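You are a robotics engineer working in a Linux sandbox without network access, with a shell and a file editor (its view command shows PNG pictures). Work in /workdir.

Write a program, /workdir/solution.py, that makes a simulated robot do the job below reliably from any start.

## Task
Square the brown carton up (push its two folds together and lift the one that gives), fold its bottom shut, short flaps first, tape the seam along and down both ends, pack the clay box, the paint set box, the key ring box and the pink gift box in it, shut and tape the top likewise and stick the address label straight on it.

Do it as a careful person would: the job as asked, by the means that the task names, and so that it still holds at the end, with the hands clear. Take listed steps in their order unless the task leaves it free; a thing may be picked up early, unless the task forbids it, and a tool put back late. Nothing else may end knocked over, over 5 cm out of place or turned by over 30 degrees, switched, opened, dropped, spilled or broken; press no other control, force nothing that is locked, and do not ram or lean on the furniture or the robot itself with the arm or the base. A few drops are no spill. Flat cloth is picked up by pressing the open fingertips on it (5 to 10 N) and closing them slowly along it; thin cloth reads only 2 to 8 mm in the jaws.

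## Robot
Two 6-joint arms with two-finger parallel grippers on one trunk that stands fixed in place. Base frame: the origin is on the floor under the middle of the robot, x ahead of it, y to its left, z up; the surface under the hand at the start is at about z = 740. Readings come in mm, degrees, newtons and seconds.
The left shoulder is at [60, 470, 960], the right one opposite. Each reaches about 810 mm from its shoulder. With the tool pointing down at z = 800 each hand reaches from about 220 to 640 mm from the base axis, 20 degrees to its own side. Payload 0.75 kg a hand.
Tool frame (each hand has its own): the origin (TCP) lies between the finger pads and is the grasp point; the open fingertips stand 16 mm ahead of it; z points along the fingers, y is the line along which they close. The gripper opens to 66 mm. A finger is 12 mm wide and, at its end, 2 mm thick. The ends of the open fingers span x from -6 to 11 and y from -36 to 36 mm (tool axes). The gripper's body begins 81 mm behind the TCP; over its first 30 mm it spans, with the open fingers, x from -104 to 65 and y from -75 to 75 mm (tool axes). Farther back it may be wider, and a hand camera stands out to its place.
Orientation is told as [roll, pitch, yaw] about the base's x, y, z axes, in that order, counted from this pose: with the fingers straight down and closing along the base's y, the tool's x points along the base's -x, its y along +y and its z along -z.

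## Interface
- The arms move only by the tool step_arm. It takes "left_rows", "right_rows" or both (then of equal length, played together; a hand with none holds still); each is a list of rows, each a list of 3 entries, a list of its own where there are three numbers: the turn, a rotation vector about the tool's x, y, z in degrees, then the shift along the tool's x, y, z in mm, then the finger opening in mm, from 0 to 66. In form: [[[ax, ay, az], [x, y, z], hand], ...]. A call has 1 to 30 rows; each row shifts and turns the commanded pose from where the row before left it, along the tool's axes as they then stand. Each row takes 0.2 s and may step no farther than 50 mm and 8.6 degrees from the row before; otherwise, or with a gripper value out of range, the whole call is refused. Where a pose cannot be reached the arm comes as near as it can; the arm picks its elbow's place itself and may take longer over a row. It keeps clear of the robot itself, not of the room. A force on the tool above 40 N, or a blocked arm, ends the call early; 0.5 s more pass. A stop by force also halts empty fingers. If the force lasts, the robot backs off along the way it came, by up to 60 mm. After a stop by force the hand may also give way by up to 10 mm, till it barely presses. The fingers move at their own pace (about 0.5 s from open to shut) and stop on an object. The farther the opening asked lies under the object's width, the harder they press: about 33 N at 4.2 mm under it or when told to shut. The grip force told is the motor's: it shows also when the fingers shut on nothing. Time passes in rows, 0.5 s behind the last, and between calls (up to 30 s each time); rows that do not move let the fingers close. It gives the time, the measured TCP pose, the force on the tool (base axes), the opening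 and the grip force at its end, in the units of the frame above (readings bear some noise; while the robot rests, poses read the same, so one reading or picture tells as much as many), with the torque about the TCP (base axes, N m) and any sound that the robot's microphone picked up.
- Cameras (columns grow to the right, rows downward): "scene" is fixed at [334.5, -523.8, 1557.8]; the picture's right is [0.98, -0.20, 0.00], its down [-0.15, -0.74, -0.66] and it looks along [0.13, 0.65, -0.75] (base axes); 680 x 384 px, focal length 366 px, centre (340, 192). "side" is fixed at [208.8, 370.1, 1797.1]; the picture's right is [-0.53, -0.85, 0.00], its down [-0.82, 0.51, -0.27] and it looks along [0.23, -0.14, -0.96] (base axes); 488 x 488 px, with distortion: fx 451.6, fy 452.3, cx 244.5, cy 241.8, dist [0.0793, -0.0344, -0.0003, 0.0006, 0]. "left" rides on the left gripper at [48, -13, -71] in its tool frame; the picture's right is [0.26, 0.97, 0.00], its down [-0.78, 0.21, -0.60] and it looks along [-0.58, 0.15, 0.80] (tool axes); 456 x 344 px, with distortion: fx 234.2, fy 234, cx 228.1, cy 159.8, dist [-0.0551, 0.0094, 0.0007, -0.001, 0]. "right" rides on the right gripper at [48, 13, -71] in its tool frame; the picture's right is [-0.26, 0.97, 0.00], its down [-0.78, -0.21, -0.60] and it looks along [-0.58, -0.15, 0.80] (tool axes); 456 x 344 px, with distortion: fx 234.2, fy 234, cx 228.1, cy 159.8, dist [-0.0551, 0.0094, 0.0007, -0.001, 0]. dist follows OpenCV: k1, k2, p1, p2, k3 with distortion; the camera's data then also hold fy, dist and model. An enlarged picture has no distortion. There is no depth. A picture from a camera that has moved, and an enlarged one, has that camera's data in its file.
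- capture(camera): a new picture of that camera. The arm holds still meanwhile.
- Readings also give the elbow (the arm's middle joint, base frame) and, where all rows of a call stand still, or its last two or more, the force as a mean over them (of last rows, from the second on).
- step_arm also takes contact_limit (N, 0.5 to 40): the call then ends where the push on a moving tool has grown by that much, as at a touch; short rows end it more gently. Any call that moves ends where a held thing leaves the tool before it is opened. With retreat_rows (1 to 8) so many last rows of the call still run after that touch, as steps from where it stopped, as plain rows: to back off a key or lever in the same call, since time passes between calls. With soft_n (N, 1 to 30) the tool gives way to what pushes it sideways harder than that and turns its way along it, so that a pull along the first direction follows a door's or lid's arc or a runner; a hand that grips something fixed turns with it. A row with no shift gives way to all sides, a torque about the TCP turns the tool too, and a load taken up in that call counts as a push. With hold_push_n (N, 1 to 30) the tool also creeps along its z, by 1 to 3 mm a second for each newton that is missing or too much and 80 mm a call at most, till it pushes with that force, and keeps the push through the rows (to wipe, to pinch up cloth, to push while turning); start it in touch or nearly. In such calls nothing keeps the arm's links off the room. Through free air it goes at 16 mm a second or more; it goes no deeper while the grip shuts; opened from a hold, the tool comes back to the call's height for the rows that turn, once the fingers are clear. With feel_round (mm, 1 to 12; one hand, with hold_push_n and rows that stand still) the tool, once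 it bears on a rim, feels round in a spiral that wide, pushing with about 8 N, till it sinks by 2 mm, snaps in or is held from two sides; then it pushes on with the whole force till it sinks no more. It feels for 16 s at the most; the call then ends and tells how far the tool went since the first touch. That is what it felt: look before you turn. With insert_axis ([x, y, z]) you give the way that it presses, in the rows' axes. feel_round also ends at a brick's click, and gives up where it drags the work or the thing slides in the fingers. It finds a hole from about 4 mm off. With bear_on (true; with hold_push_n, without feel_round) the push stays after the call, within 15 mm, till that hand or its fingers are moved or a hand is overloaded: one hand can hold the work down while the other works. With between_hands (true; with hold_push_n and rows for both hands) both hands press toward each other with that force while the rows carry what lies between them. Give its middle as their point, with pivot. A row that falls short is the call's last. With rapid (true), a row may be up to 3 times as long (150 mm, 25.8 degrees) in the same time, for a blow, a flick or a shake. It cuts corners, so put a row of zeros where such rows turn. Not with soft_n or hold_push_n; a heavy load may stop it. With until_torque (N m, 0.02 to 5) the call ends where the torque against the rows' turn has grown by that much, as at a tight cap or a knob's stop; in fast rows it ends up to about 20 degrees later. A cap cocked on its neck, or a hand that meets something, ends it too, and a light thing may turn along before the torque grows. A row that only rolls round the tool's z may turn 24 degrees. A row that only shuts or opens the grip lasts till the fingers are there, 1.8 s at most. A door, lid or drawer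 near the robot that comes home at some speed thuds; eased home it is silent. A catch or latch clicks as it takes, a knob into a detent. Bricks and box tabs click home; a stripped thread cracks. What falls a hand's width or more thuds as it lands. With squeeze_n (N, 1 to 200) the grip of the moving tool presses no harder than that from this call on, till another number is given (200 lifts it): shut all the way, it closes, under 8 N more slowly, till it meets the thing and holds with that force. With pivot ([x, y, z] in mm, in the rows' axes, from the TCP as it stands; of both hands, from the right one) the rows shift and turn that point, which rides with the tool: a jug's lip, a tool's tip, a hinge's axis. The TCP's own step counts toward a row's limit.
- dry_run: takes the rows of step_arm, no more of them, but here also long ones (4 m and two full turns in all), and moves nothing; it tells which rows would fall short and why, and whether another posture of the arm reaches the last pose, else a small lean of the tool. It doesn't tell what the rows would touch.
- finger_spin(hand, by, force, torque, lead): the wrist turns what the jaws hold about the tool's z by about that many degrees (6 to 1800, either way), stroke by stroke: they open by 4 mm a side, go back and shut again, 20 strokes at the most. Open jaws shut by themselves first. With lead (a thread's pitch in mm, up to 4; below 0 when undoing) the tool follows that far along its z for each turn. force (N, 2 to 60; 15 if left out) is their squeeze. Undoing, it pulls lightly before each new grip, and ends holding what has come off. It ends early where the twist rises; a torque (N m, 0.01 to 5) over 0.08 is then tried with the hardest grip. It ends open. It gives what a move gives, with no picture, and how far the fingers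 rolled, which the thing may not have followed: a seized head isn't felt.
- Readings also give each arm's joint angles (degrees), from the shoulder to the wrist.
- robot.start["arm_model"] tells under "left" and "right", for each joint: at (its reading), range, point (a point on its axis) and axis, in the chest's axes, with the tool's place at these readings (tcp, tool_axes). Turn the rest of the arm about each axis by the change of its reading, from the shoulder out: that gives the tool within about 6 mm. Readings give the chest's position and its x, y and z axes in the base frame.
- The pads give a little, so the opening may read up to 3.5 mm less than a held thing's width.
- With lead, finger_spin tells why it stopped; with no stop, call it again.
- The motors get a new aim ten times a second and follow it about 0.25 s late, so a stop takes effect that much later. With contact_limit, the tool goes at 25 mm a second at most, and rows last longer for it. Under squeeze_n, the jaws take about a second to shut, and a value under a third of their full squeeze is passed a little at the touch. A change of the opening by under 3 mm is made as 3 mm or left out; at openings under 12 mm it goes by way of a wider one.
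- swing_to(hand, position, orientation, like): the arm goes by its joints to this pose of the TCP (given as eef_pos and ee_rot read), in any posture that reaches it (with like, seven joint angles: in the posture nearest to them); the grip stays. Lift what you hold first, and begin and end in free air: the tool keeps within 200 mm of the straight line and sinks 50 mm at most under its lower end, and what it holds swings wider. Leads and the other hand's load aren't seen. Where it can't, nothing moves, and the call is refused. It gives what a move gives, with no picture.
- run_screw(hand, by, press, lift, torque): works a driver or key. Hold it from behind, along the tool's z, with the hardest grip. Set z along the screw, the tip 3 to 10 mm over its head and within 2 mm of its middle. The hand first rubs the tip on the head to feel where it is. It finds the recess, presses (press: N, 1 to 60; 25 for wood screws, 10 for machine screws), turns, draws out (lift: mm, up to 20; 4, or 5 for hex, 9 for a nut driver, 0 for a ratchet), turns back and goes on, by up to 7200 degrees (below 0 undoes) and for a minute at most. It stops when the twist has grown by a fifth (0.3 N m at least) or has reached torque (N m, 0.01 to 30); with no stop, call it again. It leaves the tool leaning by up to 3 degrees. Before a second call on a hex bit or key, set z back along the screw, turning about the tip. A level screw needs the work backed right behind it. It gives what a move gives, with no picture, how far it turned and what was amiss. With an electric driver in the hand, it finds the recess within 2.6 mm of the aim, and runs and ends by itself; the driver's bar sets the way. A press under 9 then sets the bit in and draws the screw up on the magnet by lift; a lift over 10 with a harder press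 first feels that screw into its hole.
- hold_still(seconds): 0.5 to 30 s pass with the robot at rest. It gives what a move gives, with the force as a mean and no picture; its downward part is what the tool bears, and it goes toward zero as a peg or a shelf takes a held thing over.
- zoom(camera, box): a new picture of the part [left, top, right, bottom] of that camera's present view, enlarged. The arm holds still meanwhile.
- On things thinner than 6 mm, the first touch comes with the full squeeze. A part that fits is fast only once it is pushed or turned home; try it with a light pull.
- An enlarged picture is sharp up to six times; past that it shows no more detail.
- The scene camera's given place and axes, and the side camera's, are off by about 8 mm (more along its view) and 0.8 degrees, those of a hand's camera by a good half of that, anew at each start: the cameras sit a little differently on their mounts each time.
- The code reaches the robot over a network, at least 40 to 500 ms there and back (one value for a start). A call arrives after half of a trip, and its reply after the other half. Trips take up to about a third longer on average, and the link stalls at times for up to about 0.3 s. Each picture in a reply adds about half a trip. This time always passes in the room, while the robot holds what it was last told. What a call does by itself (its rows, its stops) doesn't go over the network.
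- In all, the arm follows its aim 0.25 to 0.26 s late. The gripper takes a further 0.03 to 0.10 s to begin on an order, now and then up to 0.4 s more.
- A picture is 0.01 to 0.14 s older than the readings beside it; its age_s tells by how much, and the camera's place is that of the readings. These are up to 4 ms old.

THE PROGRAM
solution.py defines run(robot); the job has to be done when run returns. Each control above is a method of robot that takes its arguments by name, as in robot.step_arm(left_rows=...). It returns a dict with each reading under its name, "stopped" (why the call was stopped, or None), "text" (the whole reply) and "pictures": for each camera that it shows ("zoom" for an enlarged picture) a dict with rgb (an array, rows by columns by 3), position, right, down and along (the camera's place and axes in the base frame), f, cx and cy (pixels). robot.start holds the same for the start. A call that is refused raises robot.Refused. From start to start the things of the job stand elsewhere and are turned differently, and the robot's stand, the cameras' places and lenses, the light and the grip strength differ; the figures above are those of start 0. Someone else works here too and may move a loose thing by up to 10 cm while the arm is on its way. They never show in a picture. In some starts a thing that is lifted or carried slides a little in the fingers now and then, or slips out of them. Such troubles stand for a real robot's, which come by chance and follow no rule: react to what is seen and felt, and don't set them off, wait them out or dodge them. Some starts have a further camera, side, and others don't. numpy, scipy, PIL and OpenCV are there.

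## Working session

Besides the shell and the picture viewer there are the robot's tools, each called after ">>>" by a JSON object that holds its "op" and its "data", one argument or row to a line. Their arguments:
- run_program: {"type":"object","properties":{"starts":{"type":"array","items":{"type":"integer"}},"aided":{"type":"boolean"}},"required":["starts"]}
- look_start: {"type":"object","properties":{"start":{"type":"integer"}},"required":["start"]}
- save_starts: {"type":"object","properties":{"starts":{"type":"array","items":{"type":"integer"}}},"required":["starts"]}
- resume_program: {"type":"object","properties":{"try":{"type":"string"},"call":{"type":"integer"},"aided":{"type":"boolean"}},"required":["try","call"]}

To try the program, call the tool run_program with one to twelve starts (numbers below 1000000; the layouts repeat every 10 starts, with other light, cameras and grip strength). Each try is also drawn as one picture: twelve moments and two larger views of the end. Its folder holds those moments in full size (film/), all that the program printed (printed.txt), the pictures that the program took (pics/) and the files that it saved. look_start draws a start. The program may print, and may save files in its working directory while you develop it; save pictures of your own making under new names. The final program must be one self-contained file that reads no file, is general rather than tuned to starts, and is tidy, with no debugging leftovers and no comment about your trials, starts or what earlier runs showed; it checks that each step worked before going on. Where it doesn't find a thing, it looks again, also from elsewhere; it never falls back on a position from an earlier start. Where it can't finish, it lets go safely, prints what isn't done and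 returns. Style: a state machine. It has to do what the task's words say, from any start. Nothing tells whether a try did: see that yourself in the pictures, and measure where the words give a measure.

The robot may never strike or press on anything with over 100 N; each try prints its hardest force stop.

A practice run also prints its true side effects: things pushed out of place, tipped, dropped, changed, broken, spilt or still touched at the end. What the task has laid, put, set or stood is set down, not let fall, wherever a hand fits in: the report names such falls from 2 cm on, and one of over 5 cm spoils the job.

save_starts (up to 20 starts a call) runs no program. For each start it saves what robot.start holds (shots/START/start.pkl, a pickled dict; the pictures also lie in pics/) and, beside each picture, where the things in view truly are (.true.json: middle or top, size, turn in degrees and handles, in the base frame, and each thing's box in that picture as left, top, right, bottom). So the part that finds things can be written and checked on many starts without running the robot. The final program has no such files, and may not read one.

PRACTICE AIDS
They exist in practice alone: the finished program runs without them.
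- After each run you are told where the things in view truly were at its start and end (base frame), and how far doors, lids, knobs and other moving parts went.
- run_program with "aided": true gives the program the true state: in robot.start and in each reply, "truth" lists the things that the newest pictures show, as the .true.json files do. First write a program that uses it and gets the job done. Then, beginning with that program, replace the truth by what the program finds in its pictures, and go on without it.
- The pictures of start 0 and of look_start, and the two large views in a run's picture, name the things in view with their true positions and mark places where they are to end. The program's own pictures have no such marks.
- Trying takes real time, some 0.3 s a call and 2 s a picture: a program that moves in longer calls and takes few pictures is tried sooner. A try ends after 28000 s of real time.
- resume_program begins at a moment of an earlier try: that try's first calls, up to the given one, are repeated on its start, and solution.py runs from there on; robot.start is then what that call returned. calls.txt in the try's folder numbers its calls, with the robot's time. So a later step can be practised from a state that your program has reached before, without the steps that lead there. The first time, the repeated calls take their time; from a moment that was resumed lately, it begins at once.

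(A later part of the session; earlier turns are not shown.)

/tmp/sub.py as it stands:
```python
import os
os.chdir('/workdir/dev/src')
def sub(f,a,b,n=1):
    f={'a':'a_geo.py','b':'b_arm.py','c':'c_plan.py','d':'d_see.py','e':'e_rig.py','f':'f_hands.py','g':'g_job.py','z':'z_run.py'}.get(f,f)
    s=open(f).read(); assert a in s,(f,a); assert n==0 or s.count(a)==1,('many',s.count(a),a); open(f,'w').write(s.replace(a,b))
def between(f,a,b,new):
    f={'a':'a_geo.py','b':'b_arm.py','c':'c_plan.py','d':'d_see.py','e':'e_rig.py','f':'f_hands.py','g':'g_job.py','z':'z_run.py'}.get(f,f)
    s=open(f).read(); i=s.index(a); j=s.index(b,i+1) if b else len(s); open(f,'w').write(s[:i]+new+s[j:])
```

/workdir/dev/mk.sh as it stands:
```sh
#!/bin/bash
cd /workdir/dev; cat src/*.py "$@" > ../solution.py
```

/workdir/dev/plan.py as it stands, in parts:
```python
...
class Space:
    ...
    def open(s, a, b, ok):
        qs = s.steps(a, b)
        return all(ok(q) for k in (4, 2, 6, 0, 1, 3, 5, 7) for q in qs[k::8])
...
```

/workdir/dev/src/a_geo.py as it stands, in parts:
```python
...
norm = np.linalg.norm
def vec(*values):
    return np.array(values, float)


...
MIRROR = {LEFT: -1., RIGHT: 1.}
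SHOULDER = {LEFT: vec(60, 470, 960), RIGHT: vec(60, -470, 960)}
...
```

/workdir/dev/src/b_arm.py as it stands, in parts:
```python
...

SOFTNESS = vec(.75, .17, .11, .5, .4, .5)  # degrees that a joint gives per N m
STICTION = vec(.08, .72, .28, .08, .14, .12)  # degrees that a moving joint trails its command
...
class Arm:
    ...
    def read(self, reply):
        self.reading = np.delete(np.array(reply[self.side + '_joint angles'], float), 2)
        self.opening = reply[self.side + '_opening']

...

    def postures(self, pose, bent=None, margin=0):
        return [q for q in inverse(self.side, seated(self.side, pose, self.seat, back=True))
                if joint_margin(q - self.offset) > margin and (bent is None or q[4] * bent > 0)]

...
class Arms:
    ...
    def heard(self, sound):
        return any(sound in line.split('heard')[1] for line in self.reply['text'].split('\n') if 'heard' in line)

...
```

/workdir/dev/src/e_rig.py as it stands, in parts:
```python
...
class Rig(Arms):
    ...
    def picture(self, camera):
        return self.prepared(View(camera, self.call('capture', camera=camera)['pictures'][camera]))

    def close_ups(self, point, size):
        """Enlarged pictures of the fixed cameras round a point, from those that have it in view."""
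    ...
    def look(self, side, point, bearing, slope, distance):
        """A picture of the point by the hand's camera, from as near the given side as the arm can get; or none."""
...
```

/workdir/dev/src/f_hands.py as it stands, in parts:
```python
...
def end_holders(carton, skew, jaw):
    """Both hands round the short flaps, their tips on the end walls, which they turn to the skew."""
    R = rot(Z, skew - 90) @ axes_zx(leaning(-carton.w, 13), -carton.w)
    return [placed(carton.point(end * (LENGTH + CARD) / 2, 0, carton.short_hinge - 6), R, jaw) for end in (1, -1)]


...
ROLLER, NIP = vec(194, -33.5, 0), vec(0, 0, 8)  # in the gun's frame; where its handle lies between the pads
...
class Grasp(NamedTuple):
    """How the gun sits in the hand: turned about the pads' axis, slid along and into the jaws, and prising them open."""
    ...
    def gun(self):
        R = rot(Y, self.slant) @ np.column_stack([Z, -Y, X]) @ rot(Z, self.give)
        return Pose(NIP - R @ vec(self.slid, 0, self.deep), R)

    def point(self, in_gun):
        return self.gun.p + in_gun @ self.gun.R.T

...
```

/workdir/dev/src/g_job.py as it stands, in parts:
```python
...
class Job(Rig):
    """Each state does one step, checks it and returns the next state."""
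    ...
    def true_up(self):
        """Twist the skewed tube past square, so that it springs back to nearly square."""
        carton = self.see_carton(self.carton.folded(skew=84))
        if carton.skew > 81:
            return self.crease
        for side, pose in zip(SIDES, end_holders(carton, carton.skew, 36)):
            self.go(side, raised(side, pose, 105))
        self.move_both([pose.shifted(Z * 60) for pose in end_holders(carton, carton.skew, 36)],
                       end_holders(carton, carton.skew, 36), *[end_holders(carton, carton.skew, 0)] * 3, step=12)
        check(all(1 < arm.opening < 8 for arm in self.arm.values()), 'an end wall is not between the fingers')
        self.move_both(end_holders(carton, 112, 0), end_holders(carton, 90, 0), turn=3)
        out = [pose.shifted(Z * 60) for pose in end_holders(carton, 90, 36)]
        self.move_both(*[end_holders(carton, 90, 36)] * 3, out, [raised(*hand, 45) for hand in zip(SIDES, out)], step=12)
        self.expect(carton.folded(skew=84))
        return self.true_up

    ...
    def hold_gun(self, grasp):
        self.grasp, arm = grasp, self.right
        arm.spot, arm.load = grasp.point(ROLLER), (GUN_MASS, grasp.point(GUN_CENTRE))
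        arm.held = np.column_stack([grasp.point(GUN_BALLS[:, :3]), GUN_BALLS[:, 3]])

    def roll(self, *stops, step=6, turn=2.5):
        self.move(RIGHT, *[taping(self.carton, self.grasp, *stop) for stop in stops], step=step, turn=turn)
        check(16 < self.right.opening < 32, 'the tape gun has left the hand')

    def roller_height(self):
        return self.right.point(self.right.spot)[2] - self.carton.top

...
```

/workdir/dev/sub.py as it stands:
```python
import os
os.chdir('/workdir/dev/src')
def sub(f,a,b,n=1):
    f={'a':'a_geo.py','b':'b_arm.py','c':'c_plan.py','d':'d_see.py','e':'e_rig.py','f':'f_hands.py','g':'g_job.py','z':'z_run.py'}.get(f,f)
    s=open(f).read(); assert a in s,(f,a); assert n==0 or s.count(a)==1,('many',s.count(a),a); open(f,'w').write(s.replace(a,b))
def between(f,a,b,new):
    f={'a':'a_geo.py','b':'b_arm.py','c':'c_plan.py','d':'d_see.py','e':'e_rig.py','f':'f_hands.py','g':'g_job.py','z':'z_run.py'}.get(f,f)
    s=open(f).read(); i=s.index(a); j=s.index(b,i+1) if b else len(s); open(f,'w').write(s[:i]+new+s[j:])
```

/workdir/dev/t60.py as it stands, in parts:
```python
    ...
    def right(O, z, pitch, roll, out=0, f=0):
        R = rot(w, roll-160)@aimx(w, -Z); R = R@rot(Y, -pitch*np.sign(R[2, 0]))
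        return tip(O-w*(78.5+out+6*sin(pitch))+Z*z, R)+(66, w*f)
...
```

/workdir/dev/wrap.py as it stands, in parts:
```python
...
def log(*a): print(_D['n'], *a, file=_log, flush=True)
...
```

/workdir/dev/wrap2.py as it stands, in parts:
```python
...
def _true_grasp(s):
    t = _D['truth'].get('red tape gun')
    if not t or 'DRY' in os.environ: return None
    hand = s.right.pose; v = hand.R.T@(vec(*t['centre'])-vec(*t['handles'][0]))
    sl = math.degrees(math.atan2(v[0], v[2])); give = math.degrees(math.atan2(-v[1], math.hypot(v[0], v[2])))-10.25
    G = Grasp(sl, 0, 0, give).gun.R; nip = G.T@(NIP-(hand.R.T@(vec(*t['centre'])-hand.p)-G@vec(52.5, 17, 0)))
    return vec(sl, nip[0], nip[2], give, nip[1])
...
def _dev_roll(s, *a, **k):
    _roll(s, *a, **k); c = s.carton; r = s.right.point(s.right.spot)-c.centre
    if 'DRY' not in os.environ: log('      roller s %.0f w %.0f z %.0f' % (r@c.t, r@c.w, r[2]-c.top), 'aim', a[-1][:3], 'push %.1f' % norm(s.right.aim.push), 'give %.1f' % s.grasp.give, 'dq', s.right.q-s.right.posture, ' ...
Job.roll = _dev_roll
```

```bash
cd /workdir/dev; python3 - <<'EOF'
exec(open('/workdir/dev/sub.py').read())
sub('b','vec(.75, .17, .11, .5, .4, .5)','vec(.75, .17, .11, .5, .4, 4.)')
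sub('b','''    def postures(self, pose''','''    def pressing(self, way):
        """The force with which the hand presses in a level direction, told by how far the first joint gives."""
        lever = MIRROR[self.side] * np.cross(self.point(self.spot) - SHOULDER[self.side], way)[2] / 1000
        return self.aim.push @ way - (self.q - self.posture)[0] / SOFTNESS[0] / lever

    def postures(self, pose''')
sub('g','end_holders(carton, 112, 0)','end_holders(carton, 120, 0)')
sub('../wrap2.py',"'aim', a[-1][:3], 'push %.1f' % norm(s.right.aim.push),","'aim', np.array(a[-1][:3], float), 'push %.1f F %.1f' % (norm(s.right.aim.push), abs(s.right.pressing(c.t))),")
EOF
cd /workdir/dev; cat > /tmp/x.py <<'EOF'
TRUE_GRASP=False
STOP='return_gun'
def _exp(self, end, stops, roll):
    sag, s, c = 0, 125, self.carton
    def press(s, height, lean, push, **pace):
        self.roll((s * end, height + sag, lean * end, -c.t * end * push, 3 * end, roll), **pace)
        self.hold_gun(self.grasp._replace(give=-end * 4.0 * max(0, self.right.opening - self.snug)))
        r = self.heard('rip'); self.picture(RIGHT); t = _true_grasp(self); p = self.right.point(Grasp(*t[:4]).point(ROLLER)+Grasp(*t[:4]).gun.R@(-Y*t[4]))-c.centre
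        log('   EXP est z %.0f true s %.0f w %.0f z %.0f give %.1f/%.1f slid %.0f F %.1f o %.1f dq6 %.1f' % (self.roller_height(), p@c.t, p@c.w, p[2]-c.top, self.grasp.give, t[3], t[1], self.right.pressing(-c.t*end), self.right.opening, (self.right.q-self.right.posture)[5]), 'RIP'*r)
        return r
    zs = [-50]*3+list(range(-47, -3, 4)) if end < 0 else [-3]*3+list(range(-7, -52, -4))
    L = lambda z: np.interp(z, (-50, -14), (52, 64) if end < 0 else (56, 68))
    press(142, zs[0], L(zs[0]), 0, step=8); press(127, zs[0], L(zs[0]), 2, step=3)
    for z in zs:
        press(s, z, L(z), 6.5, step=3, turn=1.5); sag -= .5*(self.roller_height()-z); s -= 2*(6.5-self.right.pressing(-c.t*end))
    press(s, z, L(z), 1, step=3); press(140, z, L(z), 0, step=3)
Job.press_wall = _exp
_ret = Job.tape_last_end
def tape_last_end(s):
    n = _ret(s); c = s.carton; s.look(LEFT, c.point(110, 0, c.top-25), 141, 30, 260); s.close_ups(c.point(-110, 0, c.top-25), 250); return n
Job.tape_last_end = tape_last_end
EOF
./mk.sh wrap.py wrap2.py /tmp/x.py
```

```text
(no output)
```

>>> {"op": "resume_program", "data": {
  "try": "runs/095_start20",
  "call": 178,
  "aided": true
}}

```text
start 20: the program ran to its end; ended at 512 s after 117 calls; force stops 0; side effects: ca gun is still touched; picture: runs/096_start20/film.png
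truly, at the start (base frame, mm): brown carton middle [430.0, 100.0, 742.0], turned -90.0 degrees; clay box middle [522.0, 544.0, 765.0], turned 9.0 degrees; brown carton inside top [385.0, 100.0, 818.0], turned -90.0 degrees; paint set box middle [530.0, 464.0, 763.0], turned 2.0 degrees; key ring box middle [538.0, 385.0, 761.0], turned 12.0 degrees; pink gift box middle [545.0, 305.0, 767.0], turned -1.0 degrees; address label middle [469.0, -250.0, 815.0], turned -90.0 degrees; brown carton back bottom flap middle [341.0, -50.0, 751.0], turned to 0.0 degrees (shut 90.0, open 0.0); brown carton back wall middle [430.0, -50.0, 751.0], turned to 178.0 degrees (shut 90.0, open 0.0); brown carton front bottom flap middle [341.0, 100.0, 742.0], turned to 0.0 degrees (shut 90.0, open 0.0); order ware board middle [529.0, 424.0, 744.0], turned 6.0 degrees; brown carton left bottom flap middle [345.0, 135.0, 748.0], turned to 0.0 degrees (shut 90.0, open 0.0); brown carton left wall middle [430.0, 135.0, 748.0], turned to 2.0 degrees (shut 90.0, open 0.0); brown carton back top flap middle [519.0, -50.0, 751.0], turned to 0.0 degrees (shut 90.0, open 0.0); brown carton front top flap middle [519.0, 100.0, 742.0], turned to 0.0 degrees (shut 90.0, open 0.0); brown carton left top flap middle [515.0, 135.0, 748.0], turned to 0.0 degrees (shut 90.0, open 0.0)
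truly, at the end (base frame, mm): brown carton middle [363.0, -92.0, 866.0], turned -41.0 degrees; clay box middle [522.0, 544.0, 765.0], turned 9.0 degrees; brown carton inside top [413.0, -34.0, 911.0], turned -41.0 degrees; paint set box middle [530.0, 464.0, 763.0], turned 2.0 degrees; key ring box middle [538.0, 385.0, 761.0], turned 12.0 degrees; pink gift box middle [545.0, 305.0, 767.0], turned -1.0 degrees; address label middle [469.0, -250.0, 815.0], turned -90.0 degrees; red tape gun middle [307.0, 32.0, 1117.0], turned -11.0 degrees; brown carton left wall middle [331.0, 37.0, 866.0], turned to 87.2 degrees (shut 90.0, open 0.0); brown carton left bottom flap middle [357.0, 12.0, 900.0], turned to 110.8 degrees (shut 90.0, open 0.0); brown carton left top flap middle [331.0, 37.0, 782.0], turned to 0.0 degrees (shut 90.0, open 0.0); brown carton front bottom flap middle [388.0, -63.0, 917.0], turned to 90.8 degrees (shut 90.0, open 0.0); brown carton back bottom flap middle [444.0, -10.0, 917.0], turned to 90.9 degrees (shut 90.0, open 0.0); brown carton back wall middle [469.0, 19.0, 866.0], turned to 92.8 degrees (shut 90.0, open 0.0); brown carton back top flap middle [469.0, 20.0, 778.0], turned to -0.5 degrees (shut 90.0, open 0.0); brown carton front top flap middle [364.0, -92.0, 778.0], turned to 1.3 degrees (shut 90.0, open 0.0)
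truly, parts that move: brown carton back bottom flap turns from 90 (shut) to 0 (open) degrees: 0 at the start, -3.2 to 90.9 on the way, 90.9 at the end; brown carton back wall turns from 90 (shut) to 0 (open) degrees: 178 at the start, 70.3 to 178 on the way, 92.8 at the end; brown carton front bottom flap turns from 90 (shut) to 0 (open) degrees: 0 at the start, -3.3 to 91 on the way, 90.8 at the end; brown carton left bottom flap turns from 90 (shut) to 0 (open) degrees: 0 at the start, -1.3 to 172 on the way, 110.8 at the end; brown carton left wall turns from 90 (shut) to 0 (open) degrees: 2 at the start, 2 to 109.7 on the way, 87.2 at the end; brown carton back top flap turns from 90 (shut) to 0 (open) degrees: 0 at the start, -5.3 to 1.1 on the way, -0.5 at the end; brown carton front top flap turns from 90 (shut) to 0 (open) degrees: 0 at the start, 0 to 5.9 on the way, 1.3 at the end; brown carton left top flap turns from 90 (shut) to 0 (open) degrees: 0 at the start, 0 to 0 on the way, 0 at the end
ended in tape_last_end
```

```bash
cd /workdir; grep -E 'EXP|grasp' runs/096_start20/log.txt | cut -c1-120;  sed -n '/STATE tape_seam/,/STATE tape_last/p' runs/096_start20/log.txt | grep roller | sed 's/dq.*\]//' | cut -c1-110; python3 dev/mos.py 3 500 $(ls runs/096_start20/pics/*.png | tail -7 | head -3)
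```

```text
183    grasp [ 81.9  -2.3 -14.7   0. ] true [ 81.2   3.2 -15.8  -0.4   4.4] o 21.6 grip 32.5
185    EXP est z -45 true s -142 w 2 z -39 give 0.0/-0.6 slid 1 F 0.0 o 21.6 dq6 0.6 
187    EXP est z -51 true s -123 w 1 z -45 give 0.0/-0.3 slid 1 F 1.2 o 21.6 dq6 0.4 
189    EXP est z -49 true s -124 w 2 z -47 give 0.0/1.0 slid 1 F 5.9 o 21.6 dq6 0.7 RIP
191    EXP est z -49 true s -123 w 1 z -46 give 0.0/0.6 slid 1 F 6.2 o 21.6 dq6 0.9 
193    EXP est z -48 true s -124 w -0 z -47 give 0.0/0.9 slid 1 F 6.3 o 21.6 dq6 0.8 
195    EXP est z -48 true s -123 w 1 z -46 give 0.0/1.1 slid 1 F 6.0 o 21.6 dq6 -0.3 
197    EXP est z -46 true s -124 w 3 z -47 give 0.0/1.8 slid 1 F 5.7 o 21.6 dq6 -1.5 
199    EXP est z -48 true s -124 w 3 z -45 give 1.6/2.3 slid 2 F 5.5 o 22.0 dq6 -2.1 
201    EXP est z -48 true s -123 w 2 z -44 give 4.8/5.3 slid 1 F 5.6 o 22.8 dq6 -2.5 
203    EXP est z -40 true s -123 w 1 z -39 give 8.0/9.2 slid 0 F 6.1 o 23.6 dq6 -2.6 RIP
205    EXP est z -24 true s -123 w 0 z -25 give 8.0/9.5 slid 0 F 6.9 o 23.6 dq6 -3.2 
207    EXP est z -14 true s -123 w 1 z -15 give 8.0/9.2 slid -1 F 7.0 o 23.6 dq6 -2.6 RIP
209    EXP est z -20 true s -123 w -0 z -15 give 9.6/9.5 slid -0 F 6.7 o 24.0 dq6 -2.3 
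211    EXP est z -6 true s -98 w -0 z 13 give 9.6/4.8 slid -20 F 7.2 o 24.0 dq6 -1.5 
213    EXP est z 18 true s -88 w -1 z 17 give 6.4/7.5 slid -1 F 0.2 o 23.2 dq6 2.0 
215    EXP est z 16 true s -89 w -2 z 15 give 1.6/3.0 slid 1 F 3.2 o 22.0 dq6 2.9 
217    EXP est z 10 true s -90 w -2 z 16 give 0.0/-0.9 slid 0 F -0.6 o 21.6 dq6 6.0 
219    EXP est z -21 true s -140 w -5 z -15 give 0.0/-0.5 slid 0 F 0.1 o 21.6 dq6 0.4 
225    grasp [ 85.4  -2.9 -14.3   0. ] true [ 83.1   3.7 -15.7  -0.5   3.1] o 21.6 grip 33.1
247    EXP est z 1 true s 148 w 0 z 0 give -0.0/-0.6 slid 3 F 0.0 o 21.6 dq6 -0.3 
249    EXP est z -4 true s 129 w 1 z -5 give -0.0/-0.6 slid 3 F 1.2 o 21.6 dq6 -1.1 
251    EXP est z -1 true s 128 w 2 z -3 give -0.0/-1.1 slid 3 F 5.8 o 21.6 dq6 -1.0 RIP
253    EXP est z 0 true s 128 w 2 z -3 give -0.0/-1.2 slid 3 F 6.1 o 21.6 dq6 -1.2 
255    EXP est z -2 true s 129 w -0 z -6 give -0.0/-1.6 slid 3 F 6.3 o 21.6 dq6 -1.3 
257    EXP est z -4 true s 129 w -3 z -8 give -0.0/-2.0 slid 4 F 5.9 o 21.6 dq6 -0.8 
259    EXP est z -9 true s 127 w -2 z -12 give -0.0/-1.5 slid 4 F 5.9 o 21.6 dq6 -0.8 
261    EXP est z -18 true s 129 w -6 z -20 give -1.6/-2.8 slid 4 F 6.3 o 22.0 dq6 -1.4 
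263    EXP est z -20 true s 129 w -6 z -24 give -1.6/-3.4 slid 4 F 6.5 o 22.0 dq6 -0.8 RIP
265    EXP est z -30 true s 128 w -9 z -31 give -3.2/-3.9 slid 3 F 6.0 o 22.4 dq6 -1.1 
267    EXP est z -27 true s 128 w -9 z -31 give -3.2/-5.4 slid 5 F 6.4 o 22.4 dq6 -0.7 
269    EXP est z -35 true s 128 w -10 z -35 give -4.8/-5.8 slid 4 F 6.2 o 22.8 dq6 -0.9 
271    EXP est z -33 true s 127 w -12 z -34 give -4.8/-6.5 slid 3 F 6.8 o 22.8 dq6 -0.5 
273    EXP est z -42 true s 128 w -13 z -41 give -6.4/-7.5 slid 4 F 6.2 o 23.2 dq6 -1.1 RIP
275    EXP est z -39 true s 127 w -14 z -41 give -6.4/-7.9 slid 3 F 6.9 o 23.2 dq6 -1.1 
277    EXP est z -47 true s 128 w -13 z -46 give -8.0/-8.7 slid 3 F 6.6 o 23.6 dq6 -1.5 
279    EXP est z -50 true s 129 w -13 z -51 give -8.0/-9.8 slid 3 F 6.9 o 23.6 dq6 -0.8 
281    EXP est z -49 true s 128 w -14 z -49 give -8.0/-9.3 slid 4 F 1.0 o 23.6 dq6 -0.6 
283    EXP est z -49 true s 150 w -11 z -49 give -8.0/-9.5 slid 4 F -0.1 o 23.6 dq6 -0.1 
226       roller s -99 w -2 z 5 aim [-97.  11.   0.] push 10.0 F 0.0 give 0.0  RIP
227       roller s -91 w -1 z 6 aim [-82.    5.3   0. ] push 12.0 F 1.2 give 0.0  
228       roller s -77 w -0 z 5 aim [-66.    5.3   0. ] push 12.0 F 1.2 give 0.0  
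229       roller s -61 w -0 z 5 aim [-50.    5.3   0. ] push 12.0 F 1.1 give 0.0  
230       roller s -42 w -1 z 6 aim [-34.    5.3   0. ] push 12.0 F 1.0 give 0.0  
231       roller s -28 w -0 z 5 aim [-18.    5.3   0. ] push 12.0 F 1.0 give 0.0  
233       roller s -10 w 0 z 6 aim [-2.   5.3  0. ] push 12.0 F 1.1 give 0.0  RIP
234       roller s 5 w -1 z 6 aim [14.   5.3  3.5] push 12.0 F 1.4 give 0.0  RIP
235       roller s 19 w 2 z 6 aim [30.   5.3  7.5] push 12.0 F 1.4 give 0.0  
236       roller s 34 w 1 z 6 aim [46.   5.3 11.5] push 12.0 F 0.8 give 0.0  RIP
237       roller s 49 w 2 z 7 aim [62.   5.3 15.5] push 12.0 F 1.5 give 0.0  RIP
238       roller s 67 w 1 z 7 aim [78.   5.3 19.5] push 12.0 F 1.3 give 0.0  RIP
239       roller s 85 w 1 z 6 aim [94.   5.3 23.5] push 12.0 F 1.3 give 0.0  RIP
240       roller s 102 w 1 z 6 aim [110.    5.3  27.5] push 12.0 F 0.8 give 0.0  RIP
241       roller s 102 w 0 z 7 aim [105.    5.3  38.8] push 4.6 F 0.4 give 0.0  
245       roller s 138 w -1 z 31 aim [140.  30.  60.] push 0.0 F 0.5 give 0.0  
/workdir/runs/096_start20 3 (500, 1500, 3)
```

View /workdir/pics/m.png

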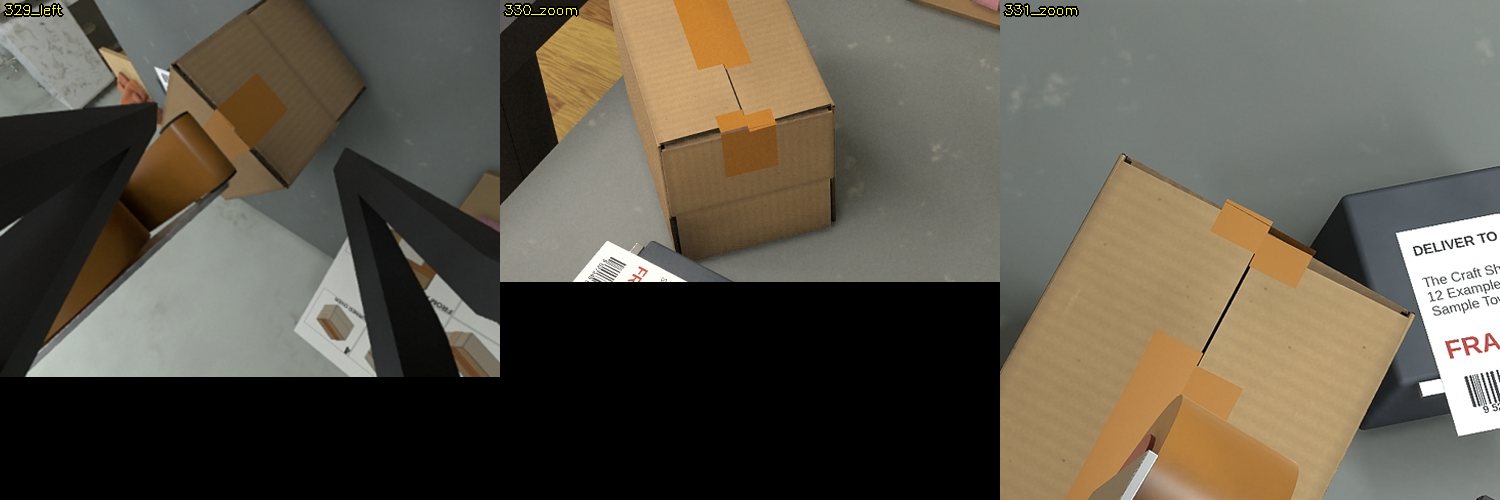

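```bash
cd /workdir; wc -l dev/src/*.py
```

```text
  174 dev/src/a_geo.py
  207 dev/src/b_arm.py
  110 dev/src/c_plan.py
  358 dev/src/d_see.py
  165 dev/src/e_rig.py
  151 dev/src/f_hands.py
  555 dev/src/g_job.py
    5 dev/src/z_run.py
 1725 total
```

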